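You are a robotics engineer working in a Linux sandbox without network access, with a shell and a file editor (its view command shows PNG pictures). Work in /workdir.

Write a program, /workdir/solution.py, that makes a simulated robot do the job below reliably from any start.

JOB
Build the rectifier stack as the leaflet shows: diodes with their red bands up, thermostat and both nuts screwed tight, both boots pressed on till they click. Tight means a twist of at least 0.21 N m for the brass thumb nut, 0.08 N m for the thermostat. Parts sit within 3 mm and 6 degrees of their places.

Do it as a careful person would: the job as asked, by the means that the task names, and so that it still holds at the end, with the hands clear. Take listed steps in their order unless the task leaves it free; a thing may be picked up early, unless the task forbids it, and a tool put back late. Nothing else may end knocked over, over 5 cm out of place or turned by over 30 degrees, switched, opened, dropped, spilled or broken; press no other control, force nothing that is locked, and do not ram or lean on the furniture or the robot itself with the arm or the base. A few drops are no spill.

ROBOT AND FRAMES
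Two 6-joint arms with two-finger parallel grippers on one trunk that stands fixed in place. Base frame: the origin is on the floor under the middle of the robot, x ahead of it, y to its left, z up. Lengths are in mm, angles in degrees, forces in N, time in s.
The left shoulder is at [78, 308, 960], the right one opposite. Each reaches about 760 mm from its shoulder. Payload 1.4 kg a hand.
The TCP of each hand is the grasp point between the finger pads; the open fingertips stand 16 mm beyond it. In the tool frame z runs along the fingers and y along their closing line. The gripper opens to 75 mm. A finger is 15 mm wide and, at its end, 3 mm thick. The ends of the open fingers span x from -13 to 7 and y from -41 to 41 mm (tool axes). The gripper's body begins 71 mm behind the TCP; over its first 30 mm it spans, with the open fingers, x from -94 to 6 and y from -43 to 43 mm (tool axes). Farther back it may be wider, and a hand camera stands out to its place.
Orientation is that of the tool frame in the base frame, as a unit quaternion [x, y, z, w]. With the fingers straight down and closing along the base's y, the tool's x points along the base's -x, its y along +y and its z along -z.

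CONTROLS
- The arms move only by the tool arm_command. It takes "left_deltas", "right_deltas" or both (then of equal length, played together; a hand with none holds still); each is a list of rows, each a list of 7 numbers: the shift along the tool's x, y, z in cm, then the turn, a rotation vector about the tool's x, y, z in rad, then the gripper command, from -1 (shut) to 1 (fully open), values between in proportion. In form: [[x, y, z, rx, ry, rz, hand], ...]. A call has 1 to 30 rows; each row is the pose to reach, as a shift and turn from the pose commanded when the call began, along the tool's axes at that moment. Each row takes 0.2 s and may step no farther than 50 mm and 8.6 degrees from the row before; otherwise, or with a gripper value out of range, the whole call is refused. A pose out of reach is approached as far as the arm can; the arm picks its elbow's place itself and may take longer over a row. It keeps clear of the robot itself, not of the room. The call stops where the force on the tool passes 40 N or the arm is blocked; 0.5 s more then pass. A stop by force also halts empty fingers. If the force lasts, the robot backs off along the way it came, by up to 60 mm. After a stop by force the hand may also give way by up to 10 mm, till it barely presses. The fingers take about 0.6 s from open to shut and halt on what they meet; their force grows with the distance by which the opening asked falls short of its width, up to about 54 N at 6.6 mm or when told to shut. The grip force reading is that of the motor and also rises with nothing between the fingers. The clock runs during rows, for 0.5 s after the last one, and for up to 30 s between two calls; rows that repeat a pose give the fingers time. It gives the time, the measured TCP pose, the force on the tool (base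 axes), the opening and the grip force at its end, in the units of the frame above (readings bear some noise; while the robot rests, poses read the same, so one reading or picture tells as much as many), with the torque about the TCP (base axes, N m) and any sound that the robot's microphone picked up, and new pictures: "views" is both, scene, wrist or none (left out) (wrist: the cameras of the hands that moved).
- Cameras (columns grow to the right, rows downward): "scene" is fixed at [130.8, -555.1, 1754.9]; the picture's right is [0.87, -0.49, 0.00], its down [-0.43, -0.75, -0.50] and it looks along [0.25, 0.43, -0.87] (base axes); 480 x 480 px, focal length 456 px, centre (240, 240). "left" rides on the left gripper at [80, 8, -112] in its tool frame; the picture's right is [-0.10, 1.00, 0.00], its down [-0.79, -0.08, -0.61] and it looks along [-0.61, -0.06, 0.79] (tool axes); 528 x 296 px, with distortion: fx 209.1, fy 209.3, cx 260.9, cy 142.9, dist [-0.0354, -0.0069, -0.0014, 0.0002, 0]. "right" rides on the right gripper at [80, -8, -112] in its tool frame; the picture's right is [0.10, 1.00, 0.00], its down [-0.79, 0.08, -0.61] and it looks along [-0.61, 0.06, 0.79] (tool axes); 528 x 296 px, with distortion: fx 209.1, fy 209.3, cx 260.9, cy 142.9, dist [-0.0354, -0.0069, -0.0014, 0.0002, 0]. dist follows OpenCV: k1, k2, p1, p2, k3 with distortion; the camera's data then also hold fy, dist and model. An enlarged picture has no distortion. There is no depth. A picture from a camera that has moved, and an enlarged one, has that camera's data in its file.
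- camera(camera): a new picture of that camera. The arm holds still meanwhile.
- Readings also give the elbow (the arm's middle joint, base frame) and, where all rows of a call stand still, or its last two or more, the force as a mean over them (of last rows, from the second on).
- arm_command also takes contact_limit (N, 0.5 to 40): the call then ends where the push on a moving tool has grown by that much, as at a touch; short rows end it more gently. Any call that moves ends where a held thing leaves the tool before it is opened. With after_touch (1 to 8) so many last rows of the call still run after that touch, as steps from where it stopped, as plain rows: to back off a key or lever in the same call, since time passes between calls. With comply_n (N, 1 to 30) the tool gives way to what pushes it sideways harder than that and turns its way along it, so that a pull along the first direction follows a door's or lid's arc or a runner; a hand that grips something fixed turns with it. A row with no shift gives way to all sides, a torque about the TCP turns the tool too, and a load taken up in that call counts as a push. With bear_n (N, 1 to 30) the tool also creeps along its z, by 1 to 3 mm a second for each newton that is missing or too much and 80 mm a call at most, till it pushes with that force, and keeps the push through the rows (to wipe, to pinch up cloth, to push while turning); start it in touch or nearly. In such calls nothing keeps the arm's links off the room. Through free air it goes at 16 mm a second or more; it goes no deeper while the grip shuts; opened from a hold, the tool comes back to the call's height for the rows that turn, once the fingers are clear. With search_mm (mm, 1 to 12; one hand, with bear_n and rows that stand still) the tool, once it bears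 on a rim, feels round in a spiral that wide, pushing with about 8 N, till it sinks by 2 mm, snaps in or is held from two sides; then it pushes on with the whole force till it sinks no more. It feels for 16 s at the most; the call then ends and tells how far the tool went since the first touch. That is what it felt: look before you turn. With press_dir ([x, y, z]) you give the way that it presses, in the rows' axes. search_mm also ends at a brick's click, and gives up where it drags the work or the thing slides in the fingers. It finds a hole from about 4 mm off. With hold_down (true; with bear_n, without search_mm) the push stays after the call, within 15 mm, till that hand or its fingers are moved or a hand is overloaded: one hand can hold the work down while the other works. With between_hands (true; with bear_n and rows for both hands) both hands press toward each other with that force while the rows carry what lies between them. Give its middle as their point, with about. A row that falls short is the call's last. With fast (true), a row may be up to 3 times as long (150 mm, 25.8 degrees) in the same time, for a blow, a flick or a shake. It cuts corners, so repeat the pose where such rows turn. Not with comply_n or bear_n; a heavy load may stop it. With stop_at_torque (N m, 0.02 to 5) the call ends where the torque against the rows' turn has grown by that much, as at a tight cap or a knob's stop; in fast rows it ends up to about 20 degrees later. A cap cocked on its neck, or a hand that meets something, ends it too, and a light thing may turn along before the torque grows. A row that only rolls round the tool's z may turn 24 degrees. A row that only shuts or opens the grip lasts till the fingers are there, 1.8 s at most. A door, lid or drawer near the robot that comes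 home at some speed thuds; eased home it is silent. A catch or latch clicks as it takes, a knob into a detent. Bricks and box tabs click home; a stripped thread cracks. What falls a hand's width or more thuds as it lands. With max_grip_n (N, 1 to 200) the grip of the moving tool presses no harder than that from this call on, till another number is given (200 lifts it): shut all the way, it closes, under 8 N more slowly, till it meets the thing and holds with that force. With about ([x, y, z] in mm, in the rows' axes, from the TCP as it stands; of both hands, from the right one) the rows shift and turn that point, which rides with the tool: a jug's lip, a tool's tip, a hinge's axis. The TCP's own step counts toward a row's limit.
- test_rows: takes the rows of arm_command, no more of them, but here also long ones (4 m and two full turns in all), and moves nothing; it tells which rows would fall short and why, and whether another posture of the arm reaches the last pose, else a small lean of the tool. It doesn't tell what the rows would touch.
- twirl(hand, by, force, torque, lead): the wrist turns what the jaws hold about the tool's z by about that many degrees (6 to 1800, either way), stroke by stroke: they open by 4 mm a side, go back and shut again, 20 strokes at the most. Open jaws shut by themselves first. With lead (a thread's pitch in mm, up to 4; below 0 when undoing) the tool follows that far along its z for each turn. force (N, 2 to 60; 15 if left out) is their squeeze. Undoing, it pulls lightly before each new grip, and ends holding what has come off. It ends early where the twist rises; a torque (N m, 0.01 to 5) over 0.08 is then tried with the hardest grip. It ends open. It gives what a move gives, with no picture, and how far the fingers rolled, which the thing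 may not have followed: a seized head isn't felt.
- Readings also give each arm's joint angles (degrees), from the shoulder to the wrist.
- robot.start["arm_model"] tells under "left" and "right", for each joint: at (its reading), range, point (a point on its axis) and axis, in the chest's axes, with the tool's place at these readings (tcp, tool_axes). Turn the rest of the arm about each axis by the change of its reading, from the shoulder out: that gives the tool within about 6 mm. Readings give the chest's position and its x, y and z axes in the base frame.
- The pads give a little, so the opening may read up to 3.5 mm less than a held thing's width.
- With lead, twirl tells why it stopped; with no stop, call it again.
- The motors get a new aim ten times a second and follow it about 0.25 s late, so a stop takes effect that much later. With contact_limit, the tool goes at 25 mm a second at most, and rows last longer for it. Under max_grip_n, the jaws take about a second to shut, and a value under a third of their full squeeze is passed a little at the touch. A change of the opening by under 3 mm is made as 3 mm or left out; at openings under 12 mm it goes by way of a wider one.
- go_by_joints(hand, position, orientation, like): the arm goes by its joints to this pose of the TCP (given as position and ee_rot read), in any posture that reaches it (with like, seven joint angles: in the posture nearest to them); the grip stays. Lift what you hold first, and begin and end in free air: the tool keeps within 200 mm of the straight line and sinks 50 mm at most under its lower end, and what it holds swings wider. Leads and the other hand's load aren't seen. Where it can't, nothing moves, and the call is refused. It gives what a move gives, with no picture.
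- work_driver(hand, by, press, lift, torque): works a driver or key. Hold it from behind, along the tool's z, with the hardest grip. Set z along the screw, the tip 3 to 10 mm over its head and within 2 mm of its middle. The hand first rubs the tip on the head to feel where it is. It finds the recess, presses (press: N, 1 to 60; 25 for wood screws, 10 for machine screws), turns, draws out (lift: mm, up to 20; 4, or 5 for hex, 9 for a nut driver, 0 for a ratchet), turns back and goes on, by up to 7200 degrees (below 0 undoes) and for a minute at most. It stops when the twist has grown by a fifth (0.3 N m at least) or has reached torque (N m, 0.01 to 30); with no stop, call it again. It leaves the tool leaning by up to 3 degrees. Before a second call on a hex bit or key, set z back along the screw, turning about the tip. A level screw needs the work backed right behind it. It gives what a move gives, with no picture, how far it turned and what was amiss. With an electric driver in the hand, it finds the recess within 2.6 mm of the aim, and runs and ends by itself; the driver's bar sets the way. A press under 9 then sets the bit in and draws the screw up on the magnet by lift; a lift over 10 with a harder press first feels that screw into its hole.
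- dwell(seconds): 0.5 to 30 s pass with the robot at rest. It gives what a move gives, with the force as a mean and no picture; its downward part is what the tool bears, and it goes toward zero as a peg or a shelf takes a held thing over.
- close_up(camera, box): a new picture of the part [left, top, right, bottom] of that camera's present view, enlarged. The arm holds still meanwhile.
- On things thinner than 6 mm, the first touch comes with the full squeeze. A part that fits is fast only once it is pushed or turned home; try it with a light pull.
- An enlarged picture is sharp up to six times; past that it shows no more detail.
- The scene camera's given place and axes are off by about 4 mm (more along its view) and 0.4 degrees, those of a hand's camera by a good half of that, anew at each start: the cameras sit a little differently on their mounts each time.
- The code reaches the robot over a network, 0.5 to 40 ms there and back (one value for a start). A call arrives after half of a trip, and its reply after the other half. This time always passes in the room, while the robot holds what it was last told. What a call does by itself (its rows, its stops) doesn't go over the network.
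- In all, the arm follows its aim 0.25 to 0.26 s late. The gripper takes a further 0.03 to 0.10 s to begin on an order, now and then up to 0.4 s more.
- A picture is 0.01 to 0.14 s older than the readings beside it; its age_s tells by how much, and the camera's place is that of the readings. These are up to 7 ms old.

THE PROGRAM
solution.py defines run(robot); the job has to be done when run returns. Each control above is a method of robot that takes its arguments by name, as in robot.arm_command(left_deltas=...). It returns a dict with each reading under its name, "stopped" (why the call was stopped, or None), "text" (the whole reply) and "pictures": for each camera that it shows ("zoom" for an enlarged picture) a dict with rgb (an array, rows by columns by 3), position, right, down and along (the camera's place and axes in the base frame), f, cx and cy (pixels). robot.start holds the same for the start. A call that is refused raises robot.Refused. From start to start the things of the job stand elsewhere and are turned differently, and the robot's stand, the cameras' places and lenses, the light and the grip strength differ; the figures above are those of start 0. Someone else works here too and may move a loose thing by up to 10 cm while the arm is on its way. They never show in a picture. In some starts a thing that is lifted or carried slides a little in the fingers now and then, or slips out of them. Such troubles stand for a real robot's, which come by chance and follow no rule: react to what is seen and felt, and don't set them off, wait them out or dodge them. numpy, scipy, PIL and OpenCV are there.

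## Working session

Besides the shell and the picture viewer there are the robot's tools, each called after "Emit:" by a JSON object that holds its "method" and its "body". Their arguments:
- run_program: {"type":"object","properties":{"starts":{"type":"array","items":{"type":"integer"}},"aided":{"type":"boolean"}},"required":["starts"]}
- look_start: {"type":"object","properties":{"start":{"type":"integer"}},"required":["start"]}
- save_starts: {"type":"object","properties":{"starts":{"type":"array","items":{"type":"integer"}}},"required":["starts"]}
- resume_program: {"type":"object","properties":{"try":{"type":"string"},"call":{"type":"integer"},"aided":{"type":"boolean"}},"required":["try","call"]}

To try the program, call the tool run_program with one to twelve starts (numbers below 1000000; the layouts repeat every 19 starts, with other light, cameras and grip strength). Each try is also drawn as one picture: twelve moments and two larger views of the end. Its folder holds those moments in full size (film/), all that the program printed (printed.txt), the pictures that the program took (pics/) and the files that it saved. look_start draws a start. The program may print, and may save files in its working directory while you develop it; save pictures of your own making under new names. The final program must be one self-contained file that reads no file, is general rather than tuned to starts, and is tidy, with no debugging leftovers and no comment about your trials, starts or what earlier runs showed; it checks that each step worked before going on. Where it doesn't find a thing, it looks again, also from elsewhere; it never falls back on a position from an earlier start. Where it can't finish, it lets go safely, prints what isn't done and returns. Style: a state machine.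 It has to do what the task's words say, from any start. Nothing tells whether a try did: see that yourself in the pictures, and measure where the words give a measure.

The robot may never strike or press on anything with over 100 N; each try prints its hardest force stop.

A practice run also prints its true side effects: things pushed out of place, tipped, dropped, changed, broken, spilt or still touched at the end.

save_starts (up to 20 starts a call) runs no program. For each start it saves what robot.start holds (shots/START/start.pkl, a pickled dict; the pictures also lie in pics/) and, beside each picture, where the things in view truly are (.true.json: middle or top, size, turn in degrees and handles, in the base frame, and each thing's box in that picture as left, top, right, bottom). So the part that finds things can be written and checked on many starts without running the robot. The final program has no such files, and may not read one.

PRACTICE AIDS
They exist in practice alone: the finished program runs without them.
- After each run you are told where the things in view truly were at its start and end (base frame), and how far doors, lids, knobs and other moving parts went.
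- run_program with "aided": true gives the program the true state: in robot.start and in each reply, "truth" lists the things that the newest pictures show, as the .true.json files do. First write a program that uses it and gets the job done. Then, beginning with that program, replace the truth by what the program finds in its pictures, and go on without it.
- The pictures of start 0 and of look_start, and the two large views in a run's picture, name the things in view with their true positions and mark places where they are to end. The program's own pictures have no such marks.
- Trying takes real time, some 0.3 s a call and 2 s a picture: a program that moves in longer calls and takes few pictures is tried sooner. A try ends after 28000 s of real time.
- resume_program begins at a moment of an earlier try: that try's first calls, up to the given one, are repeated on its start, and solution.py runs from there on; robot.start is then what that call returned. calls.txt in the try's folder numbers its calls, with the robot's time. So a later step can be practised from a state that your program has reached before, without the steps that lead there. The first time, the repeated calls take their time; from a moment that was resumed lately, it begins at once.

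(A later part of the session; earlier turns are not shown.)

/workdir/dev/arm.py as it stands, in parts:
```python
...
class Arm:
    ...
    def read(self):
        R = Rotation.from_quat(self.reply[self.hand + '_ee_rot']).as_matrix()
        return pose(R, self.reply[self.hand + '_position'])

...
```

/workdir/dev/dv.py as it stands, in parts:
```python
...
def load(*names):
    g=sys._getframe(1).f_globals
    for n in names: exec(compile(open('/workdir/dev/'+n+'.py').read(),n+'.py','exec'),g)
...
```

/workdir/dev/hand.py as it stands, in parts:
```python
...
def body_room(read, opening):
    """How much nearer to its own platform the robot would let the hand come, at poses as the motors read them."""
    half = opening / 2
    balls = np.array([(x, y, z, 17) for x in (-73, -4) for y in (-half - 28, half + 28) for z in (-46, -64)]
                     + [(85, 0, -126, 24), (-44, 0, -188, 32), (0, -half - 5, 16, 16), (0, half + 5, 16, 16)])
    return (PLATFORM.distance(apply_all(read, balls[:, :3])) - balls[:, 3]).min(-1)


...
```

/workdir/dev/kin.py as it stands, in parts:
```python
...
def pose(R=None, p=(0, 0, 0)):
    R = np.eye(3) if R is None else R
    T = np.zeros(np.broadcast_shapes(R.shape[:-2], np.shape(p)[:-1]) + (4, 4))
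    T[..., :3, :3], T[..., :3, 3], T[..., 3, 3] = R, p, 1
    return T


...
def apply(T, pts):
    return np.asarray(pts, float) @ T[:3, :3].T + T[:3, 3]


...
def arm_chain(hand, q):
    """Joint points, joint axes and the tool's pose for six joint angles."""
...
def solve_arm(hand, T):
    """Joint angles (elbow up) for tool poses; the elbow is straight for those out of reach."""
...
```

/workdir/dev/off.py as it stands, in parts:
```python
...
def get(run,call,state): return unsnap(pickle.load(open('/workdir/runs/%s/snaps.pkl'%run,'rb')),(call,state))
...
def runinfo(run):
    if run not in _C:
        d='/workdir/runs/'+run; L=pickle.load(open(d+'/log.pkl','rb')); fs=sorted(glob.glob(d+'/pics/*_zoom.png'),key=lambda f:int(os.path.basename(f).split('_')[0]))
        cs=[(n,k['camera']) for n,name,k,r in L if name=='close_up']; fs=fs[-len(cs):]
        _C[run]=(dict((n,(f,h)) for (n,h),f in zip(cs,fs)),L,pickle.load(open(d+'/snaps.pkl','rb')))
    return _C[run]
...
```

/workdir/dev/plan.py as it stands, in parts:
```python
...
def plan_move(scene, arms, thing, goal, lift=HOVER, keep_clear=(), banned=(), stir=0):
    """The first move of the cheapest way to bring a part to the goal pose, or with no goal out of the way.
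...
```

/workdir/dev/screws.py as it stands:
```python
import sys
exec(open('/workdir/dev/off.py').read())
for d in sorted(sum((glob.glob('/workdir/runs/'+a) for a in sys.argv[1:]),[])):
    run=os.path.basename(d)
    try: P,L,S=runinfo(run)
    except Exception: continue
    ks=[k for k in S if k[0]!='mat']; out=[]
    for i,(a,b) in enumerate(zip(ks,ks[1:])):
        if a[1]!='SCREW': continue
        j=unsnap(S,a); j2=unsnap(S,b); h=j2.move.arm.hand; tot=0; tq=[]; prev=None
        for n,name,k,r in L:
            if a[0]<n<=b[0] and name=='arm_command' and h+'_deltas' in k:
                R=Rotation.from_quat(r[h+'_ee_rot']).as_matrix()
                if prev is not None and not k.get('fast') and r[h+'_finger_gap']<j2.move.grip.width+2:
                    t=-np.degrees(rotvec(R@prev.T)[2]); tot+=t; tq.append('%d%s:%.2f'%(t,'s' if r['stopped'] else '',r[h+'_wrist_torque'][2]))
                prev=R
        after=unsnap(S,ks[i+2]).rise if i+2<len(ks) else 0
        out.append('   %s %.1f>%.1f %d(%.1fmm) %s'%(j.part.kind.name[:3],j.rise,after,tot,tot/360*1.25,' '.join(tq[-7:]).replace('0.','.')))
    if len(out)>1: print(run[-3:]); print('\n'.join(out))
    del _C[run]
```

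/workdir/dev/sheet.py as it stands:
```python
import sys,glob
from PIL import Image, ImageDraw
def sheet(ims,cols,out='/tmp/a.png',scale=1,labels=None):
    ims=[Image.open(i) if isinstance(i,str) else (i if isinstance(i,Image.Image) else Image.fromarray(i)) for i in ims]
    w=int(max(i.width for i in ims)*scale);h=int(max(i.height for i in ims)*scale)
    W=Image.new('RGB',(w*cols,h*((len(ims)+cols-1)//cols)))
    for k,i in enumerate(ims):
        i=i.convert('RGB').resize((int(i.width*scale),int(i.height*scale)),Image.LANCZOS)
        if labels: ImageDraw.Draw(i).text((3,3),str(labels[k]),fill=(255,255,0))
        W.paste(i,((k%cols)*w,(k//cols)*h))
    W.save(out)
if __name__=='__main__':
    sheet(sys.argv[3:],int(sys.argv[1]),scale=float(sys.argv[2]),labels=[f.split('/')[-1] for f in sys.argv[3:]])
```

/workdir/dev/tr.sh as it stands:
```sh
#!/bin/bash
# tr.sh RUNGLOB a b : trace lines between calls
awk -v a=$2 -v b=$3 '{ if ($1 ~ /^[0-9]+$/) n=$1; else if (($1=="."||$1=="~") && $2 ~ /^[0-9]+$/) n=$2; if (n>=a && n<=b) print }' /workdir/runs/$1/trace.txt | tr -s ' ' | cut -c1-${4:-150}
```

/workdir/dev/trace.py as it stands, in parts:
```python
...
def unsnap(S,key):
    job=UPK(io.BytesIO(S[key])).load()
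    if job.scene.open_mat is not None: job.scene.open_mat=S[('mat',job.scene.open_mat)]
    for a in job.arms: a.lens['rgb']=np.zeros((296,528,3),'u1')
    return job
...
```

Emit:
{"method": "run_program", "body": {"starts": [142,131,134,135,136,140,141,143,148,149,151,147]}}

```text
start 142: the simulator could not run this start; take another

start 131: the program did not end by itself; ended at 303 s after 125 calls; force stops 0; side effects: none; picture: runs/043_start131/film.png
truly, at the start (base frame, mm): lower heat sink middle [500.0, -61.0, 785.0], turned 102.0 degrees; lower bus bar middle [510.0, 361.0, 752.0], turned -82.0 degrees; upper bus bar middle [553.0, -431.0, 748.0], turned -21.0 degrees; diode locator middle [661.0, 142.0, 745.0], turned -90.0 degrees; disc diode middle [591.0, 562.0, 740.0], turned 82.0 degrees; disc diode middle [416.0, 197.0, 740.0], turned -57.0 degrees; disc diode middle [527.0, 119.0, 740.0], turned -98.0 degrees; upper heat sink middle [721.0, 435.0, 748.0], turned -58.0 degrees; stud sleeve middle [299.0, -346.0, 748.0], turned 21.0 degrees; insulating collar middle [703.0, -276.0, 734.0], turned -104.0 degrees; thrust washer middle [516.0, -476.0, 744.0], turned -79.0 degrees; stud sleeve middle [419.0, 117.0, 748.0], turned 33.0 degrees; insulating collar middle [681.0, -195.0, 734.0], turned -179.0 degrees; thrust washer middle [567.0, -466.0, 743.0], turned -79.0 degrees; blue terminal boot middle [283.0, 443.0, 739.0], turned -69.0 degrees; red terminal boot middle [247.0, 332.0, 739.0], turned 89.0 degrees
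truly, at the end (base frame, mm): lower heat sink middle [351.0, -29.0, 785.0], turned 43.0 degrees; lower bus bar middle [510.0, 361.0, 752.0], turned -82.0 degrees; upper bus bar middle [553.0, -431.0, 748.0], turned -21.0 degrees; diode locator middle [661.0, 142.0, 745.0], turned -90.0 degrees; disc diode middle [591.0, 562.0, 740.0], turned 82.0 degrees; disc diode middle [416.0, 197.0, 740.0], turned -57.0 degrees; disc diode middle [527.0, 119.0, 740.0], turned -98.0 degrees; upper heat sink middle [721.0, 435.0, 748.0], turned -58.0 degrees; stud sleeve middle [299.0, -346.0, 748.0], turned 21.0 degrees; insulating collar middle [703.0, -276.0, 734.0], turned -104.0 degrees; thrust washer middle [516.0, -476.0, 744.0], turned -79.0 degrees; stud sleeve middle [419.0, 117.0, 748.0], turned 33.0 degrees; insulating collar middle [681.0, -195.0, 734.0], turned -179.0 degrees; thrust washer middle [567.0, -466.0, 743.0], turned -79.0 degrees; blue terminal boot middle [283.0, 443.0, 739.0], turned -69.0 degrees; red terminal boot middle [247.0, 332.0, 739.0], turned 89.0 degrees

start 134: the simulator could not run this start; take another

start 135: the program ran to its end; ended at 1880 s after 782 calls; force stops 0; side effects: none; picture: runs/043_start135/film.png
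truly, at the start (base frame, mm): lower heat sink middle [387.0, -81.0, 785.0], turned 3.0 degrees; lower bus bar middle [538.0, 231.0, 752.0], turned -87.0 degrees; upper bus bar middle [375.0, -385.0, 747.0], turned 165.0 degrees; diode locator middle [657.0, -60.0, 745.0], turned -77.0 degrees; disc diode middle [506.0, 403.0, 740.0], turned 152.0 degrees; disc diode middle [311.0, 178.0, 740.0], turned 144.0 degrees; disc diode middle [237.0, 316.0, 740.0], turned 146.0 degrees; upper heat sink middle [757.0, 346.0, 748.0], turned -82.0 degrees; stud sleeve middle [447.0, -249.0, 748.0], turned -160.0 degrees; insulating collar middle [635.0, -598.0, 734.0], turned 177.0 degrees; thrust washer middle [531.0, -564.0, 743.0], turned -70.0 degrees; stud sleeve middle [636.0, -283.0, 748.0], turned -71.0 degrees; insulating collar middle [441.0, -567.0, 734.0], turned 84.0 degrees; thrust washer middle [580.0, -546.0, 743.0], turned -70.0 degrees; blue terminal boot middle [407.0, 268.0, 739.0], turned -32.0 degrees; red terminal boot middle [632.0, 105.0, 739.0], turned 98.0 degrees
truly, at the end (base frame, mm): lower heat sink middle [350.0, -38.0, 785.0], turned -12.0 degrees; lower bus bar middle [343.0, -70.0, 785.0], turned -12.0 degrees; upper bus bar middle [343.0, -70.0, 809.0], turned -12.0 degrees; diode locator middle [350.0, -38.0, 782.0], turned -12.0 degrees; disc diode middle [402.0, -48.0, 789.0], turned 110.0 degrees; disc diode middle [350.0, -38.0, 789.0], turned -123.0 degrees; disc diode middle [297.0, -27.0, 789.0], turned 180.0 degrees; upper heat sink middle [350.0, -38.0, 821.0], turned -12.0 degrees; stud sleeve middle [255.0, -18.0, 793.0], turned -113.0 degrees; insulating collar middle [444.0, -57.0, 816.0], turned -168.0 degrees;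 thrust washer middle [255.0, -18.0, 822.0], turned -23.0 degrees; stud sleeve middle [444.0, -57.0, 793.0], turned -45.0 degrees; insulating collar middle [255.0, -17.0, 817.0], turned 100.0 degrees; thrust washer middle [445.0, -57.0, 822.0], turned -25.0 degrees; blue terminal boot middle [279.0, -102.0, 791.0], turned 4.0 degrees; red terminal boot middle [389.0, -125.0, 814.0], turned -108.0 degrees
The rectifier stack is built.

start 136: the simulator could not run this start; take another

start 140: the program ran to its end; ended at 2215 s after 876 calls; force stops 0; side effects: none; picture: runs/043_start140/film.png
truly, at the start (base frame, mm): lower heat sink middle [495.0, 85.0, 785.0], turned -90.0 degrees; lower bus bar middle [563.0, 405.0, 752.0], turned -104.0 degrees; upper bus bar middle [555.0, -346.0, 747.0], turned -12.0 degrees; diode locator middle [675.0, 63.0, 745.0], turned -89.0 degrees; disc diode middle [293.0, 161.0, 740.0], turned -124.0 degrees; disc diode middle [603.0, 234.0, 740.0], turned -83.0 degrees; disc diode middle [376.0, 65.0, 740.0], turned -68.0 degrees; upper heat sink middle [736.0, 453.0, 748.0], turned 83.0 degrees; stud sleeve middle [585.0, -70.0, 748.0], turned 2.0 degrees; insulating collar middle [302.0, -52.0, 734.0], turned -158.0 degrees; thrust washer middle [438.0, -435.0, 743.0], turned -55.0 degrees; stud sleeve middle [252.0, -240.0, 748.0], turned -81.0 degrees; insulating collar middle [248.0, -19.0, 734.0], turned 77.0 degrees; thrust washer middle [481.0, -406.0, 743.0], turned -55.0 degrees; blue terminal boot middle [577.0, 575.0, 739.0], turned -145.0 degrees; red terminal boot middle [268.0, 411.0, 739.0], turned -177.0 degrees
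truly, at the end (base frame, mm): lower heat sink middle [407.0, 24.0, 785.0], turned -52.0 degrees; lower bus bar middle [380.0, 5.0, 785.0], turned -52.0 degrees; upper bus bar middle [380.0, 5.0, 809.0], turned -53.0 degrees; diode locator middle [406.0, 25.0, 782.0], turned 128.0 degrees; disc diode middle [406.0, 26.0, 789.0], turned -73.0 degrees; disc diode middle [373.0, 68.0, 789.0], turned -136.0 degrees; disc diode middle [438.0, -16.0, 789.0], turned -167.0 degrees; upper heat sink middle [407.0, 25.0, 821.0], turned -53.0 degrees; stud sleeve middle [348.0, 102.0, 793.0], turned 26.0 degrees; insulating collar middle [466.0, -52.0, 816.0], turned 85.0 degrees; thrust washer middle [466.0, -52.0, 822.0], turned -22.0 degrees; stud sleeve middle [466.0, -52.0, 793.0], turned -132.0 degrees; insulating collar middle [348.0, 102.0, 817.0], turned 112.0 degrees; thrust washer middle [348.0, 102.0, 822.0], turned 68.0 degrees; blue terminal boot middle [311.0, -99.0, 740.0], turned -179.0 degrees; red terminal boot middle [268.0, 411.0, 739.0], turned -177.0 degrees
Stopped: the pose is out of reach.
Not done: blue boot, red boot

start 141: the program ran to its end; ended at 1891 s after 800 calls; force stops 0; side effects: none; picture: runs/043_start141/film.png
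truly, at the start (base frame, mm): lower heat sink middle [509.0, 96.0, 785.0], turned -92.0 degrees; lower bus bar middle [579.0, 435.0, 752.0], turned 86.0 degrees; upper bus bar middle [420.0, -129.0, 745.0], turned -7.0 degrees; diode locator middle [676.0, 76.0, 745.0], turned -94.0 degrees; disc diode middle [358.0, 384.0, 740.0], turned 31.0 degrees; disc diode middle [334.0, 457.0, 740.0], turned -89.0 degrees; disc diode middle [393.0, 291.0, 740.0], turned 159.0 degrees; upper heat sink middle [685.0, 435.0, 748.0], turned -90.0 degrees; stud sleeve middle [490.0, 277.0, 748.0], turned -1.0 degrees; insulating collar middle [359.0, 123.0, 734.0], turned 114.0 degrees; thrust washer middle [587.0, -310.0, 743.0], turned -81.0 degrees; stud sleeve middle [338.0, -312.0, 748.0], turned -157.0 degrees; insulating collar middle [649.0, -146.0, 734.0], turned -112.0 degrees; thrust washer middle [639.0, -302.0, 743.0], turned -81.0 degrees; blue terminal boot middle [452.0, 457.0, 739.0], turned -83.0 degrees; red terminal boot middle [334.0, 564.0, 739.0], turned -64.0 degrees
truly, at the end (base frame, mm): lower heat sink middle [372.0, 83.0, 785.0], turned -41.0 degrees; lower bus bar middle [350.0, 58.0, 785.0], turned -41.0 degrees; upper bus bar middle [350.0, 58.0, 809.0], turned -41.0 degrees; diode locator middle [371.0, 83.0, 782.0], turned 139.0 degrees; disc diode middle [330.0, 118.0, 789.0], turned -25.0 degrees; disc diode middle [412.0, 49.0, 789.0], turned 154.0 degrees; disc diode middle [370.0, 83.0, 789.0], turned 43.0 degrees; upper heat sink middle [372.0, 84.0, 821.0], turned 139.0 degrees; stud sleeve middle [298.0, 147.0, 793.0], turned -29.0 degrees; insulating collar middle [299.0, 147.0, 817.0], turned 145.0 degrees; thrust washer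 middle [299.0, 147.0, 822.0], turned -3.0 degrees; stud sleeve middle [445.0, 20.0, 793.0], turned 173.0 degrees; thrust washer middle [446.0, 20.0, 822.0], turned -18.0 degrees; blue terminal boot middle [278.0, 61.0, 791.0], turned -115.0 degrees; red terminal boot middle [364.0, -12.0, 814.0], turned 142.0 degrees; brass thumb nut middle [445.0, 20.0, 830.0], turned -146.0 degrees
The rectifier stack is built.

start 143: the simulator could not run this start; take another

start 148: the simulator could not run this start; take another

start 149: the simulator could not run this start; take another

start 151: the program ran to its end; ended at 2039 s after 877 calls; force stops 0; side effects: stack nut on the floor; picture: runs/043_start151/film.png
truly, at the start (base frame, mm): lower heat sink middle [511.0, 97.0, 785.0], turned -85.0 degrees; lower bus bar middle [370.0, 486.0, 740.0], turned -19.0 degrees; upper bus bar middle [658.0, -244.0, 751.0], turned -134.0 degrees; diode locator middle [655.0, 100.0, 745.0], turned -96.0 degrees; disc diode middle [564.0, 546.0, 740.0], turned -28.0 degrees; disc diode middle [377.0, 171.0, 740.0], turned 83.0 degrees; disc diode middle [354.0, 267.0, 740.0], turned -109.0 degrees; upper heat sink middle [722.0, 470.0, 748.0], turned 74.0 degrees; stud sleeve middle [371.0, -11.0, 748.0], turned -170.0 degrees; insulating collar middle [320.0, 46.0, 734.0], turned 121.0 degrees; thrust washer middle [418.0, -298.0, 743.0], turned -126.0 degrees; stud sleeve middle [298.0, -368.0, 748.0], turned -85.0 degrees; insulating collar middle [474.0, -93.0, 734.0], turned -10.0 degrees; thrust washer middle [460.0, -329.0, 743.0], turned -126.0 degrees; blue terminal boot middle [267.0, 616.0, 739.0], turned -72.0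 degrees; red terminal boot middle [281.0, 310.0, 739.0], turned 64.0 degrees
truly, at the end (base frame, mm): lower heat sink middle [441.0, 1.0, 785.0], turned -99.0 degrees; lower bus bar middle [407.0, 7.0, 785.0], turned -99.0 degrees; upper bus bar middle [408.0, 8.0, 809.0], turned -99.0 degrees; diode locator middle [441.0, 2.0, 782.0], turned -99.0 degrees; disc diode middle [433.0, -50.0, 789.0], turned -126.0 degrees; disc diode middle [440.0, 2.0, 789.0], turned 122.0 degrees; disc diode middle [448.0, 54.0, 789.0], turned -102.0 degrees; upper heat sink middle [440.0, 2.0, 821.0], turned 81.0 degrees; stud sleeve middle [456.0, 98.0, 793.0], turned -20.0 degrees; insulating collar middle [456.0, 97.0, 817.0], turned -68.0 degrees; thrust washer middle [455.0, 97.0, 822.0], turned -120.0 degrees; insulating collar middle [425.0, -94.0, 817.0], turned -109.0 degrees; thrust washer middle [425.0, -94.0, 822.0], turned -64.0 degrees; blue terminal boot middle [267.0, 616.0, 739.0], turned -72.0 degrees; red terminal boot middle [281.0, 310.0, 739.0], turned 64.0 degrees; brass thumb nut middle [456.0, 97.0, 831.0], turned -126.0 degrees
Stopped: no nut was found.
Not done: nut, blue boot, red boot

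start 147: the simulator could not run this start; take another
```

```bash
cd /workdir/dev; free -m; df -h /workdir /tmp; du -sh /workdir/runs; ls -d ../runs/043*; for d in ../runs/043*; do echo $d $(ls $d | wc -l) $(tail -n1 $d/calls.txt) $(tail -c 300 $d/printed.txt); done; tail -5 ../runs/043_start131/trace.txt | cut -c1-200; python3 screws.py '043_*'; ./sum.sh '043*' | cut -c1-500
```

```text
               total        used        free      shared  buff/cache   available
Mem:            3984         395        3403          13         426        3588
Swap:              0           0           0
Filesystem      Size  Used Avail Use% Mounted on
/dev/vda        252G  5.7G   76G   7% /
/dev/vda        252G  5.7G   76G   7% /
4.1G	/workdir/runs
../runs/043_start131
../runs/043_start134
../runs/043_start135
../runs/043_start136
../runs/043_start140
../runs/043_start141
../runs/043_start142
../runs/043_start143
../runs/043_start147
../runs/043_start148
../runs/043_start149
../runs/043_start151
../runs/043_start131 13 125 302.9 s close_up
../runs/043_start134 6
../runs/043_start135 185 782 1880.1 s arm_command The rectifier stack is built.
../runs/043_start136 6
../runs/043_start140 198 876 2214.8 s arm_command Stopped: the pose is out of reach. Not done: blue boot, red boot
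../runs/043_start141 190 800 1890.9 s arm_command The rectifier stack is built.
../runs/043_start142 6
../runs/043_start143 6
../runs/043_start147 5
../runs/043_start148 4
../runs/043_start149 5
../runs/043_start151 172 877 2039.4 s arm_command Stopped: no nut was found. Not done: nut, blue boot, red boot
   ~ 125 look_at_base 0.78/0.82 n131 d [0.84 0.72 0.83] r [0.00 0.25 -2.0]
125 SITE_BASE 
   base [361 -33 730] 42.4 None
125 CHOOSE_PART 
125 PLAN thermostat
135
   the 2.4>-0.5 1100(3.8mm) 149:.05 149:-.01 149:.05 30s:-.08 11:.24 2s:-.14 10:.37
   nut 7.9>0.4 2063(7.2mm) 149:.08 149:.13 149:.07 149:.10 149:.06 149:.05 123:.06
   nut 7.3>-0.7 2288(7.9mm) 149:.09 149:.08 148:.17 21s:-.05 11:.27 4s:-.10 10:.39
   nut 0.0>0.2 130(0.5mm) 102s:-.11 11:.25 5s:-.13 11:.33
140
   the 2.4>-0.7 1124(3.9mm) 149:.09 149:.10 149:.08 52s:-.08 12:.18 3s:-.17 11:.29
   nut 7.2>0.2 2063(7.2mm) 149:.07 149:.08 149:.04 149:.07 149:.03 149:.05 122:.11
   nut 7.3>-1.3 2282(7.9mm) 149:.07 149:.08 148:.18 17s:-.11 11:.31 4s:-.18 11:.43
   nut 0.0>-0.3 149(0.5mm) 107s:-.10 11:.25 5s:-.15 10:.25 3s:-.12 10:.33
141
   the 2.4>-0.6 1100(3.8mm) 149:.06 149:.04 149:.05 30s:-.11 11:.17 2s:-.12 11:.21
   nut 7.5>-0.1 2065(7.2mm) 149:.05 149:.03 149:.06 149:.04 149:.06 149:.07 122:.08
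   nut 6.6>-0.5 2288(7.9mm) 149:.10 149:.04 148:.13 17s:-.05 11:.25 11s:-.10 11:.42
   nut 0.0>-0.2 166(0.6mm) 11:.32 3s:-.11 11:.27 4s:-.13 10:.24 3s:-.14 10:.37
151
   the 2.1>-0.5 1101(3.8mm) 149:.06 149:.01 149:.04 30s:-.10 11:.25 1s:-.04 11:.26
   nut 7.1>0.3 2062(7.2mm) 149:.07 148:.02 149:.07 148:.07 149:.04 148:.07 123:.08
== 043_start131
== 043_start134
== 043_start135
  152 thermostat: 95TOW
  273 locator: 228rel
  379 upper bar: 325rel 348SEARC
  431 upper heat sink: 379dra 392rel
  454 collar: taps2
  489 collar: 454rel taps2
  510 washer: taps2
  530 washer: taps2
  665 nut: 586rel
  730 blue boot: 682rel CHECK0.79 188 [0.63 0.55 1.2] -3.1 0.18
  779 red boot: 730rel CHECK0.89 131 [0.41 0.98 0.16] -3.3 0.11
  END 782 cpu 335.0
== 043_start136
== 043_start140
  199 thermostat: 94rel 109rel 123TOW 134rel
  224 sleeve: taps2
  290 lower bar: 247dra
  333 locator: 290rel
  484 upper heat sink: 417dra 432dra 445rel
  505 collar: taps2
  529 collar: taps2
  550 washer: taps2
  570 washer: taps2
  691 nut: taps2
   blue boot: 714INSPx 714rel !the pose is out of reach 741RECOV !the pose is out of reach 745RECOV !the pose is out of reach 762RECOV !the pose is out of reach 779RECOV !the pose is out of reach 796RECOV !the pose is out of reach 813RECOV !the pose is out of reach 830RECOV !the pose is out of reach 847RECOV !the pose is out of reach 864RECOV !the pose is out of reach
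  END 876 cpu 488.5
== 043_start141
  206 thermostat: 95rel 111rel 125TOW 135TOW 145rel
  327 locator: 283rel
  384 diode: 362SEARC
  449 upper heat sink: 409rel
  469 collar: taps2
  496 collar: taps4
  524 washer: 504GRASx taps2
  547 washer: taps4
  685 nut: 602rel
  750 blue boot: 706rel CHECK0.84 153 [-0.28 0.33 2.5] -3.4 0.28
  797 red boot: CHECK0.83 123 [0.18 0.49 -0.19] -2.8 0.23
  END 800 cpu 361.0
== 043_start142
== 043_start143
== 043_start147
== 043_start148
== 043_start149
== 043_start151
  201 thermostat: 97SURVE 97rel 113rel 127TOW 137rel
  309 lower bar: !a part slipped out of the fingers 274RECOV 277SEARC
  356 locator: 309rel
  376 diode: 360INSPx
  519 upper heat sink: 461dra 476rel
  544 collar: taps2
  567 collar: taps2
  587 washer: taps2
  615 washer: 595GRASx taps2
   nut: 674SEARC 679rel 691grip:thud, thud 693SEARC 698SURVE MISSING [nut] 741SURVE MISSING [nut] 785SURVE MISSING [nut] 829SURVE MISSING [nut] !no nut was found
  END 877 cpu 412.2tail: cannot open '../runs/043_start134/calls.txt' for reading: No such file or directory
tail: cannot open '../runs/043_start136/calls.txt' for reading: No such file or directory
tail: cannot open '../runs/043_start142/calls.txt' for reading: No such file or directory
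tail: cannot open '../runs/043_start143/calls.txt' for reading: No such file or directory
tail: cannot open '../runs/043_start147/calls.txt' for reading: No such file or directory
tail: cannot open '../runs/043_start148/calls.txt' for reading: No such file or directory
tail: cannot open '../runs/043_start149/calls.txt' for reading: No such file or directory
```

```bash
cd /workdir/dev; dmesg 2>/dev/null | grep -i -E "oom|kill" | tail -8; ls -la --time-style=full-iso ../runs/043_start134 ../runs/043_start142 | cut -c25-; for d in 135 140 141 151 131; do echo $d $(stat -c '%y' ../runs/043_start$d/trace.txt) $(ls -lt --time-style=full-iso ../runs/043_start$d/pics | tail -n1 | cut -c25-); done; cat > /tmp/a2.py <<'E'
exec(open('/workdir/dev/off.py').read())
import resource,time
job=get('043_start140',134,'PLAN') if 0 else None
S=pickle.load(open('/workdir/runs/043_start140/snaps.pkl','rb'))
ks=[k for k in S if k[1]=='PLAN']; print(ks[:6])
job=unsnap(S,ks[2]); print(job.part.kind.name, resource.getrusage(0).ru_maxrss/1e3)
t=time.time(); m=plan_move(job.scene,job.arms,job.part,job.goal,20); print(time.time()-t,resource.getrusage(0).ru_maxrss/1e3)
E
python3 /tmp/a2.py; sed -n 294,342p plan.py
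```

```text
nt   4096 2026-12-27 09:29:18.890478384 +0000 .
nt   4096 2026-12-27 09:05:31.226542499 +0000 ..
nt   4096 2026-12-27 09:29:29.094477926 +0000 .link
nt  67987 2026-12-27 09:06:13.950540581 +0000 o0072_measure_fingers.jpg
nt 104175 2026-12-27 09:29:18.906478384 +0000 o0097_measure_fingers.jpg
nt   4096 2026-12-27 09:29:17.958478426 +0000 pics
nt      0 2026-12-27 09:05:09.788151385 +0000 printed.txt
nt 142141 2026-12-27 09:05:09.469774705 +0000 solution.py
nt   2126 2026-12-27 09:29:29.270477918 +0000 trace.txt



nt   4096 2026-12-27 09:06:21.046540262 +0000 .
nt   4096 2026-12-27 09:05:31.226542499 +0000 ..
nt   4096 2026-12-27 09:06:22.566701958 +0000 .link
nt  82884 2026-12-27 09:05:48.138541740 +0000 o0067_measure_fingers.jpg
nt  80201 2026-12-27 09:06:21.070540261 +0000 o0094_measure_fingers.jpg
nt   4096 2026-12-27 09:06:20.729283186 +0000 pics
nt      0 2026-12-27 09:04:55.796528056 +0000 printed.txt
nt 142141 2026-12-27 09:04:55.480059934 +0000 solution.py
nt   2115 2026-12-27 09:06:22.598540192 +0000 trace.txt
135 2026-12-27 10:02:08.726389921 +0000 221390 1970-01-01 00:00:00.000000000 +0000 835_zoom.png
140 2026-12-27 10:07:20.602375915 +0000 168931 1970-01-01 00:00:00.000000000 +0000 932_zoom.png
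141 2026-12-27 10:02:54.098387884 +0000 173352 1970-01-01 00:00:00.000000000 +0000 854_zoom.png
151 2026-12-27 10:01:17.390392227 +0000 195924 1970-01-01 00:00:00.000000000 +0000 927_zoom.png
131 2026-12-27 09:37:00.046457674 +0000 230881 1970-01-01 00:00:00.000000000 +0000 153_zoom.png
[(94, 'PLAN'), (109, 'PLAN'), (134, 'PLAN'), (148, 'PLAN'), (199, 'PLAN'), (224, 'PLAN')]
thermostat 89.352
10.275185585021973 762.94
    room = scene.floor_room(spots, [thing])
    for other in keep_clear:
        room = np.minimum(room, other.beside(spots))
    poses, costs = [], []
    if kind.radius:
        chosen = []
        for k in np.argsort(-np.minimum(room, 70), kind='stable'):
            if room[k] > kind.radius + 22 and all(np.linalg.norm(spots[k] - spots[j]) > 75 for j in chosen):
                chosen.append(k)
        for k in chosen:
            poses += [shifted(T, spots[k]) for T in postures(kind)]
            costs += [ramp(room[k] - kind.radius, 50, 20)] * len(postures(kind))
        return poses, costs
    spots = spots[room > 36]
    for T in postures(kind):
        fit = scene.floor_room(apply(T, footprint(kind)) + spots[:, None], [thing]).min(1)
        chosen = []
        for k in np.argsort(-fit):
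            if fit[k] > 10 and all(np.linalg.norm(spots[k] - spots[j]) > 70 for j in chosen):
                chosen.append(k)
        poses += [shifted(T, spots[k]) for k in chosen]
        costs += [1.5 * ramp(fit[k], 30, 10) for k in chosen]
    return poses, costs


def drag_poses(scene, thing):
    """Where a part gets to when it is slid straight over free table."""
    pts = apply(thing.T, footprint(thing.kind))
    poses = []
    for a in np.radians(np.arange(90, 271, 15)):
        for distance in range(10, 130, 10):
            shift = distance * np.array([np.cos(a), np.sin(a), 0])
            fresh = thing.beside(pts + shift) > 14
            if (scene.floor_room(pts + shift, [thing])[fresh] < 4).any():
                break
            if distance % 20 == 0:
                poses.append(shifted(thing.T, shift))
    return poses


def fits_part(arm, kind, grip):
    """Which of the grasps keep the hand, but for its fingers' ends, off the part itself."""
    balls = hand_balls(arm.hand, grip.opening)
    if grip.width != 54 and kind in (LOCATOR, COOLER):
        balls = balls[balls[:, 2] < -30]
    return (kind.shape.distance(apply_all(grip.poses, balls[:, :3])) - balls[:, 3]).min(1) > 1.5


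def unlike(tools, other):
```

```bash
cd /workdir/dev; ./tr.sh '043*140' 706 780 200 | tac | awk '!/~/ || !s[$2 $3]++' | tac | head -70; echo; ./tr.sh '043*151' 668 700 200 | tac | awk '!/~/ || !s[$2 $3]++' | tac
```

```text
 . 706 l screw z 844.6 lag [-2.3 -4.5 1.3] [9.1 -3.1 147.1] F [0 1 1] tq -0.12 gap 27.8 stopped in row 2 (left hand): the torque grew by the amount asked; the commanded pose is now the measured one
 . 707 l screw z 844.5 lag [-0.35 -2.1 -0.05] [-0.30 0.00 3.2] F [-1 -1 1] tq 0.33 gap 27.8 
 . 708 l grip z 844.7 lag [-0.55 -0.82 0.15] [0.10 0.10 1.5] F [0 0 0] tq 0.06 gap 37.8 
 . 709 l rise z 873.9 lag [-0.66 -1.0 -0.63] [-0.00 0.10 1.2] F [0 1 -1] tq 0.00 gap 37.8 
 . anchor 710 was [-0.66 -1.0 -0.63] now [0.00 -0.10 -0.20] 
710 VERIFY nut
 ~ 712 look_at_base 0.76/0.77 n142 d [0.04 -1.3 0.05] r [-0.03 -0.05 -0.25]
 ~ 712 look_at_seat 0.61/0.61 n115 d [-0.02 -0.05 -0.33] r [0.46 -0.46 0.00]
 CHECK 0.61 115 [0.03 -0.04 -0.28] -0.33 0.66 
712 CHOOSE_PART 
712 PLAN blue boot
 move build left lean 50 w 19.0 cost 8.5 from [595 566 739] r 586 lying to [311 18 779]
 cpu 10.0
712 INSPECT blue boot
 ~ 714 look_at 0.70/0.75 n154 d [5.0 3.7 -2.9] r [-0.16 0.24 2.3]
714 PLAN blue boot
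 move relay left lean 29 w 19.0 cost 14.1 from [580 557 739] r 591 lying to [310 -168 740]
 cpu 9.4
714 INSPECT blue boot
 ~ 716 look_at 0.67/0.71 n153 d [1.4 2.0 -3.6] r [0.58 -0.89 0.25]
716 GRASP blue boot
 . 717 l grasp z 746.5 lag [0.65 -0.72 0.86] [0.20 0.20 -0.30] F [-1 -1 1] tq -0.01 gap 32.6 
 . 718 l grasp z 743.6 lag [-0.01 -0.32 1.4] [-0.20 0.20 -0.00] F [0 -1 2] tq -0.03 gap 32.6 
 . 719 l grip z 744.2 lag [2.0 0.28 1.8] [0.10 -0.30 -0.10] F [2 1 2] tq 0.00 gap 18.2 
 . 720 l rise z 769.8 lag [-0.68 -0.18 -2.5] [-0.00 -0.00 0.00] F [1 1 -2] tq 0.00 gap 18.2 
720 CARRY blue boot
 ~ 721 look_in_hand 0.66/0.66 n96 d [0.26 -0.11 2.0] r [-0.03 1.1 -0.01]
721 SET_DOWN blue boot
 ~ 724 look_in_hand 0.65/0.65 n97 d [-0.02 -0.02 0.10] r [0.11 0.02 0.08]
 . 725 l set_down z 752.5 lag [-0.41 -0.46 0.89] [0.30 -0.00 -0.00] F [-1 3 1] tq 0.01 gap 18.2 
 . 726 l set_down z 746.5 lag [-0.17 0.98 0.38] [0.10 0.10 0.00] F [-1 0 2] tq 0.07 gap 18.2 
 . 727 l grip z 747.2 lag [0.23 0.08 1.1] [0.10 0.00 -0.10] F [-1 1 1] tq 0.03 gap 33.0 
 . 728 l rise z 782.6 lag [-0.23 0.41 -1.5] [0.10 0.10 0.00] F [1 -1 -1] tq -0.04 gap 33.0 
 ~ 729 look_at 0.73/0.73 n157 d [2.5 0.77 -1.0] r [-0.98 -0.01 0.45]
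729 PLAN blue boot
 move build right lean 49 w 19.0 cost 8.8 from [312 -167 739] r 280 lying to [311 18 779]
 cpu 9.1
729 INSPECT blue boot
 . anchor 732 was [0.25 0.11 -1.1] now [-0.10 0.20 0.10] 
 ~ 735 look_at 0.69/0.70 n152 d [-2.7 3.6 -0.68] r [1.2 0.00 -0.32]
735 GRASP blue boot
 . 736 r grasp z 749.0 lag [0.55 -1.2 0.31] [-0.40 -0.10 -0.10] F [0 -1 1] tq -0.01 gap 32.6 
 . 737 r grasp z 744.4 lag [0.75 -0.52 0.46] [-0.40 -0.20 0.10] F [0 -2 4] tq 0.10 gap 33.0 
 . 738 r grip z 744.6 lag [0.45 -0.12 0.66] [0.10 -0.10 -0.00] F [0 -1 0] tq 0.00 gap 17.9 
 . 739 r rise z 773.7 lag [0.12 -0.04 -0.20] [-0.00 0.00 -0.10] F [1 0 -1] tq -0.04 gap 17.9 
739 CARRY blue boot
 ~ 740 look_in_hand 0.80/0.80 n102 d [1.1 0.01 -0.54] r [0.12 0.42 0.10]
 . 741 r follow_route z 839.8 lag [0.09 -0.39 13.2] [0.10 -0.00 -0.20] F [0 0 1] tq 0.02 gap 17.9 SHORTan: row 28 (row 28: the arm would meet the robot's body; short by 9.0 mm and 0.0 degrees)
 TROUBLE the pose is out of reach
741 RECOVER blue boot
 . 742 r recover z 869.1 lag [0.73 0.28 -0.66] [-0.00 0.00 0.10] F [0 0 -1] tq -0.05 gap 17.9 
742 CARRY blue boot
 ~ 743 look_in_hand 0.86/0.86 n99 d [0.22 0.02 -0.22] r [0.03 0.39 0.02]
 . anchor 744 was [0.73 0.28 -0.66] now [-0.10 -0.10 -0.30] 
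 . 745 r follow_route z 839.1 lag [0.92 0.24 12.8] [0.10 -0.40 -0.10] F [0 2 -2] tq -0.04 gap 17.9 SHORTan: row 5 (row 5: the arm would meet the robot's body; short by 8.0 mm and 0.0 degrees)
 TROUBLE the pose is out of reach
745 RECOVER blue boot
 . 746 r recover z 867.5 lag [0.23 -0.42 -1.6] [-0.00 0.00 0.10] F [1 1 -2] tq 0.01 gap 17.9 
746 SET_DOWN blue boot
 . anchor 747 was [0.23 -0.42 -1.6] now [0.00 0.00 -0.10] 
 ~ 749 look_in_hand 0.80/0.80 n102 d [-0.08 -0.01 0.05] r [-0.01 -0.41 -0.01]
 . 750 r set_down z 749.4 lag [0.24 -0.43 -0.54] [0.00 -0.10 -0.10] F [-2 0 2] tq -0.02 gap 17.9 
 . 751 r set_down z 745.8 lag [-0.04 -0.04 0.86] [0.10 0.00 0.00] F [0 -1 0] tq 0.01 gap 17.9 
 . 752 r grip z 745.9 lag [0.06 -0.04 0.96] [0.10 -0.00 0.00] F [0 0 0] tq 0.00 gap 33.0 
 . 753 r rise z 782.8 lag [-0.28 -0.03 -0.13] [0.10 -0.00 0.00] F [0 1 -3] tq 0.01 gap 33.0 
 ~ 754 look_at 0.70/0.70 n151 d [-0.44 0.98 -0.62] r [0.02 -0.00 -0.04]
754 PLAN blue boot
 move build right lean 50 w 19.0 cost 8.9 from [310 -88 739] r 320 lying to [311 18 779]
 cpu 9.1
754 INSPECT blue boot

 . 668 l rise z 872.5 lag [0.39 1.1 -0.58] [0.40 -0.00 0.10] F [0 1 -1] tq 0.02 gap 37.6 
668 VERIFY nut
 ~ 670 look_at_base 0.77/0.77 n154 d [-0.35 0.12 0.69] r [-0.12 -0.07 -0.07]
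 ~ 670 look_at_seat 0.71/0.71 n114 d [-0.04 0.11 0.26] r [-0.45 0.09 -0.00]
 CHECK 0.71 114 [-0.08 -0.04 0.96] 0.26 0.56 
670 CHOOSE_PART 
670 PLAN nut
 move build right lean 29 w 28.8 cost 5.4 from [645 -410 730] r 594 to [424 -95 824]
670 INSPECT nut
 . anchor 672 was [0.82 -0.34 -1.2] now [0.00 0.50 0.20] 
 ~ 674 look_at 0.01/0.02 n138 d [2.9 -0.01 0.64] r [0.14 0.14 -0.01]
674 SEARCH nut
 at [716 -439 730] 0.82
679 PLAN nut
 move relay right lean 49 w 28.8 cost 8.3 from [716 -439 730] r 670 to [450 -560 730]
679 INSPECT nut
 ~ 681 look_at 0.47/0.48 n164 d [-1.4 0.12 -1.7] r [0.27 0.60 -0.15]
681 GRASP nut
 . 682 r grasp z 748.8 lag [-0.60 -0.42 0.01] [0.10 0.40 -0.10] F [-4 0 0] tq 0.00 gap 43.3 
 . 683 r grasp z 744.5 lag [-0.34 -0.55 1.9] [0.20 0.30 -0.10] F [0 0 2] tq 0.01 gap 43.3 
 . 684 r grip z 743.3 lag [0.46 0.35 0.70] [0.00 0.10 -0.10] F [-4 1 0] tq 0.04 gap 27.9 
 . 685 r rise z 768.5 lag [-0.93 -0.97 -4.1] [0.10 0.50 -0.10] F [-1 0 -2] tq 0.02 gap 27.9 
685 CARRY nut
 ~ 686 look_in_hand 0.77/0.77 n133 d [-0.55 0.02 -0.33] r [-0.44 0.07 0.24]
686 SET_DOWN nut
 ~ 688 look_in_hand 0.74/0.74 n132 d [0.09 -0.40 -0.14] r [0.07 -0.01 -0.05]
 . 689 r set_down z 750.1 lag [-0.87 1.6 -0.63] [0.50 0.40 0.10] F [0 0 1] tq 0.05 gap 27.9 
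 . 690 r set_down z 744.7 lag [-0.16 0.91 -0.34] [0.50 0.50 0.00] F [-3 0 0] tq -0.02 gap 27.9 
 . 691 r grip z 745.3 lag [0.64 0.11 0.26] [0.30 0.10 0.10] F [0 0 1] tq 0.01 gap 42.9 heard: thud, thud
 . 692 r rise z 782.6 lag [-0.73 0.45 -0.48] [0.20 0.10 0.00] F [3 -1 -3] tq -0.04 gap 42.9 
 ~ 693 look_at 0.14/0.18 n160 d [6.4 -18.8 -0.43] r [-1.4 0.27 -0.17]
693 SEARCH nut
698 SURVEY 
 . anchor 699 was [-0.65 0.47 -1.3] now [-0.10 -0.60 -0.20] 
 . anchor 702 was [0.15 0.57 -0.64] now [0.00 0.10 0.10] 
 . anchor 722 was [0.62 -1.0 -0.26] now [-0.10 0.30 0.10] 
```

```bash
cd /workdir/dev; cat trace.py | head -120; cat > /tmp/a3.py <<'E'
exec(open('/workdir/dev/off.py').read())
np.set_printoptions(precision=1,suppress=True,linewidth=150)
run='043_start140'
P,L,S=runinfo(run)
job=get(run,742,'CARRY'); arm=job.arm
for n,name,k,r in L:
    if n in (745,):
        T=pose(Rotation.from_quat(r['right_ee_rot']).as_matrix(),r['right_position'])
        print(T, r['right_joint angles'],r['right_elbow'])
        p,ax,_=arm_chain('right',solve_arm('right',T)); print(np.array(p))
        print('body_room',body_room(T[None],18), 'wrist',apply(T,[(-44,0,-188),(85,0,-126),(-44,0,-100)]))
        print([l for l in r['text'].split('\n') if 'body' in l])
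E
python3 /tmp/a3.py
```

```text
import pickle, time, io, os, sys, traceback
G=globals(); OUT=open('trace.txt','w'); SNAPS={}; CALLS=[0]
def fmt(v):
    if isinstance(v,(np.ndarray,list,tuple)): return '['+' '.join(fmt(x) for x in v)+']'
    if isinstance(v,(float,np.floating)): return ('%.2f' if abs(v)<1 else '%.1f')%v
    return str(v)
def TR(*x): OUT.write(' '.join(map(fmt,x))+'\n'); OUT.flush()
def extra(r):
    t=r['text']
    if 'chest axes' not in t: return ''
    m=' SHORT'+t[t.index('out of reach')+44:].split('\n')[0][:110] if 'out of reach' in t else ''
    t=t[t.index('chest axes'):]; return m+'|'.join(l for l in t[t.index(']]')+2:].split('\n') if l and not l.startswith('stops so far'))[:200]
class Logged:
    def __init__(s,r): s._r=r; s.start=r.start; s.Refused=r.Refused; s.log=[]
    def __getattr__(s,n):
        f=getattr(s._r,n)
        def g(**k):
            try: r=f(**k)
            except s.Refused as e: TR('   REFUSED',n,str(e)[:200]); raise
            CALLS[0]+=1; s.log.append((CALLS[0],n,k,{a:b for a,b in r.items() if a!='pictures'})); return r
        return g
NAMED={id(v):k for k,v in list(G.items()) if isinstance(v,(Kind,Grip)) or isinstance(v,type) and v.__module__==Kind.__module__}
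for _k,_gs in GRIPS.items():
    for _i,_g in enumerate(_gs): NAMED[id(_g)]='GRIPS[%s][%d]'%(NAMED[id(_k)],_i)
class PK(pickle.Pickler):
    def persistent_id(s,o): return 'ROBOT' if isinstance(o,Logged) else NAMED.get(id(o))
class UPK(pickle.Unpickler):
    def persistent_load(s,n): return eval(n,G)
def snap(job):
    b=io.BytesIO(); v,job.views=job.views,[]; m=job.scene.open_mat
    if m is not None: job.scene.open_mat=SNAPS.setdefault(('mat',id(m)),m) is m and id(m)
    keep=[(a,a.reply,a.lens) for a in job.arms]
    for a in job.arms: a.reply={k:x for k,x in a.reply.items() if k!='pictures'}; a.lens=dict(a.lens,rgb=None)
    PK(b).dump(job); job.views=v; job.scene.open_mat=m
    for a,r,l in keep: a.reply,a.lens=r,l
    return b.getvalue()
def unsnap(S,key):
    job=UPK(io.BytesIO(S[key])).load()
    if job.scene.open_mat is not None: job.scene.open_mat=S[('mat',job.scene.open_mat)]
    for a in job.arms: a.lens['rgb']=np.zeros((296,528,3),'u1')
    return job
def short(T): return T[:3,3].round().astype(int).tolist()
def lean_of(T): return int(np.degrees(np.arccos(-np.clip(T[2,2],-1,1)))*np.sign(-T[2,0]))
_step=Job.step
def step(job,state):
    SNAPS[(CALLS[0],state.name)]=snap(job); t=time.process_time()
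    TR(CALLS[0],state.name,job.part.kind.name if job.part and state.name not in('SURVEY','CHOOSE_PART','TOW','SITE_BASE') else '')
    nxt=_step(job,state); m=job.move
    if state is State.PLAN and nxt is State.INSPECT: TR('   move',m.purpose,m.arm.hand,'lean',lean_of(m.tool),'w',m.grip.width,'cost',m.cost,'from',short(job.part.T),'r',int(reaches(job.part.middle)[m.arm.hand=='right']),'lying'*bool(job.part.lying),'to',short(m.target))
    if state is State.SURVEY: TR('   found',' '.join('%s%s%.2f'%(t.kind.name.replace(' ','')[:6],short(t.T)[:2],t.quality) for t in job.scene.things).replace(', ',','),'MISSING',[k.name for k in LOOSE_KINDS if len(job.scene.of(k))<k.count])
    if state is State.SITE_BASE: TR('   base',short(job.scene.base.T),np.degrees(np.arctan2(*job.scene.base.T[1::-1,0])),job.pull)
    if state is State.SEARCH and job.part: TR('   at',short(job.part.T),'lying'*bool(job.part.lying),job.part.quality)
    if nxt in(State.RECOVER,State.FINISH): TR('   TROUBLE',job.trouble)
    if time.process_time()-t>8: TR('   cpu',time.process_time()-t)
    return nxt
Job.step=step
_seat=Job.look_at_seat
def look_at_seat(job,arm):
    r=_seat(job,arm); f=r[0]; goal=job.goal
    TR('   CHECK',f.merit,f.count,(inv(goal)@f.T)[:3,3],r[1]-job.rise,np.degrees(np.arccos(min(f.T[2,2],1))),'' if r[1]<job.rise+3 and r[2]<3.5 else 'NOT'); return r
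Job.look_at_seat=look_at_seat
_play=Arm.play
def play(a,commands,openings=None,**o):
    st=_play(a,commands,openings,**o); fr=sys._getframe(1); chain=[]
    while fr and fr.f_code.co_name!='step': chain.append(fr.f_code.co_name); fr=fr.f_back
    e=extra(a.reply)
    if e or not {'swing','follow_route'}&set(chain):
        TR('   .',CALLS[0],a.hand[0],[c for c in chain if c not in('run','line','play','sink')][0],'z',a.tool[2,3],'lag',a.read()[:3,3]-commands[-1][:3,3],np.degrees(rotvec(a.read()[:3,:3]@commands[-1][:3,:3].T)).round(1).tolist(),'F',a.force.round().astype(int),'tq',a.torque[2],'gap',a.gap,e)
    return st
Arm.play=play
_anchor=Arm.anchor
def anchor(a):
    d=a.adrift; c=a.commanded; _anchor(a)
    if d: TR('   . anchor',CALLS[0],'was',a.commanded[:3,3]-c[:3,3],'now',a.read()[:3,3]-a.commanded[:3,3],extra(a.reply))
Arm.anchor=anchor
_locate=locate
def overlay(views,shape,T,others,name):
    ims=[]
    for v in views[:2]:
        k=2; im=cv2.resize(v.rgb,None,fx=k,fy=k,interpolation=cv2.INTER_CUBIC)
        for u,w in (visible_edges(v,shape,T,others)[1]+.5)*k-.5: cv2.circle(im,(int(u*16),int(w*16)),20,(255,255,0),-1,cv2.LINE_AA,4)
        ims.append(im)
    cv2.imwrite(name,np.hstack(ims)[...,::-1],[cv2.IMWRITE_JPEG_QUALITY,80])
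def locate(views,shape,guess,sigma,pivot=None,others=(),*a,**k):
    f=_locate(views,shape,guess,sigma,pivot,others,*a,**k); fr=sys._getframe(1); who=fr.f_code.co_name
    while who in('<genexpr>','locate_part'): fr=fr.f_back; who=fr.f_code.co_name
    if who not in('<listcomp>','fit_thing','find_base'):
        p=guess[:3,3] if pivot is None else pivot
        key=(CALLS[0],who); best=BEST.get(key,-9); BEST[key]=max(best,f.merit)
        if f.merit>best:
            TR('   ~',CALLS[0],who,'%.2f/%.2f n%d'%(f.merit,f.share,f.count),'d',apply(f.T@inv(guess),p)-p,'r',np.degrees(rotvec(f.T[:3,:3]@guess[:3,:3].T)))
            if who!='calibrate': overlay(views,shape,f.T,others,'o%04d_%s.jpg'%key)
    return f
BEST={}
def run(robot):
    global ROBOT
    ROBOT=robot=Logged(robot); t0=time.process_time()
    try:
        if RESUME:
            S=pickle.load(open('/workdir/runs/%s/snaps.pkl'%RESUME[0],'rb')); job=unsnap(S,RESUME[1:]); CALLS[0]=RESUME[1]
            for a in job.arms:
                old=a.read(); a.reply=robot.start if a.hand+'_position' in robot.start else a.reply
                TR('resume',a.hand,*apart(old,a.read()))
            if 'experiment' in G: experiment(job)
            else: job.run(State[RESUME[2]])
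        else: Job(robot).run()
    except Exception: TR(traceback.format_exc()); print(traceback.format_exc()[-600:])
    finally:
        pickle.dump(SNAPS,open('snaps.pkl','wb')); pickle.dump(robot.log,open('log.pkl','wb')); TR('END',CALLS[0],'cpu',time.process_time()-t0)
[[  0.8  -0.1   0.7 295.3]
 [ -0.1  -1.   -0.   36.3]
 [  0.7  -0.   -0.8 848.5]
 [  0.    0.    0.    1. ]] [74.9, 31.6, 0.0, 113.3, 25.5, 129.7, -101.4] [100.9, -147.1, 1185.0]
[[  60.  -300.   960. ]
 [  65.2 -280.7  960. ]
 [ 101.2 -147.3 1185. ]
 [ 150.7   35.9 1018.8]
 [ 154.    48.   945.9]
 [ 177.    46.5  919.1]]
body_room [17.7] wrist [[139.9  48.9 962.4]
 [277.1  32.1 999.3]
 [197.2  45.3 895.7]]
["right hand out of reach, approached as far as the arm can: row 5 (row 5: the arm would meet the robot's body; short by 8.0 mm and 0.0 degrees)"]
```

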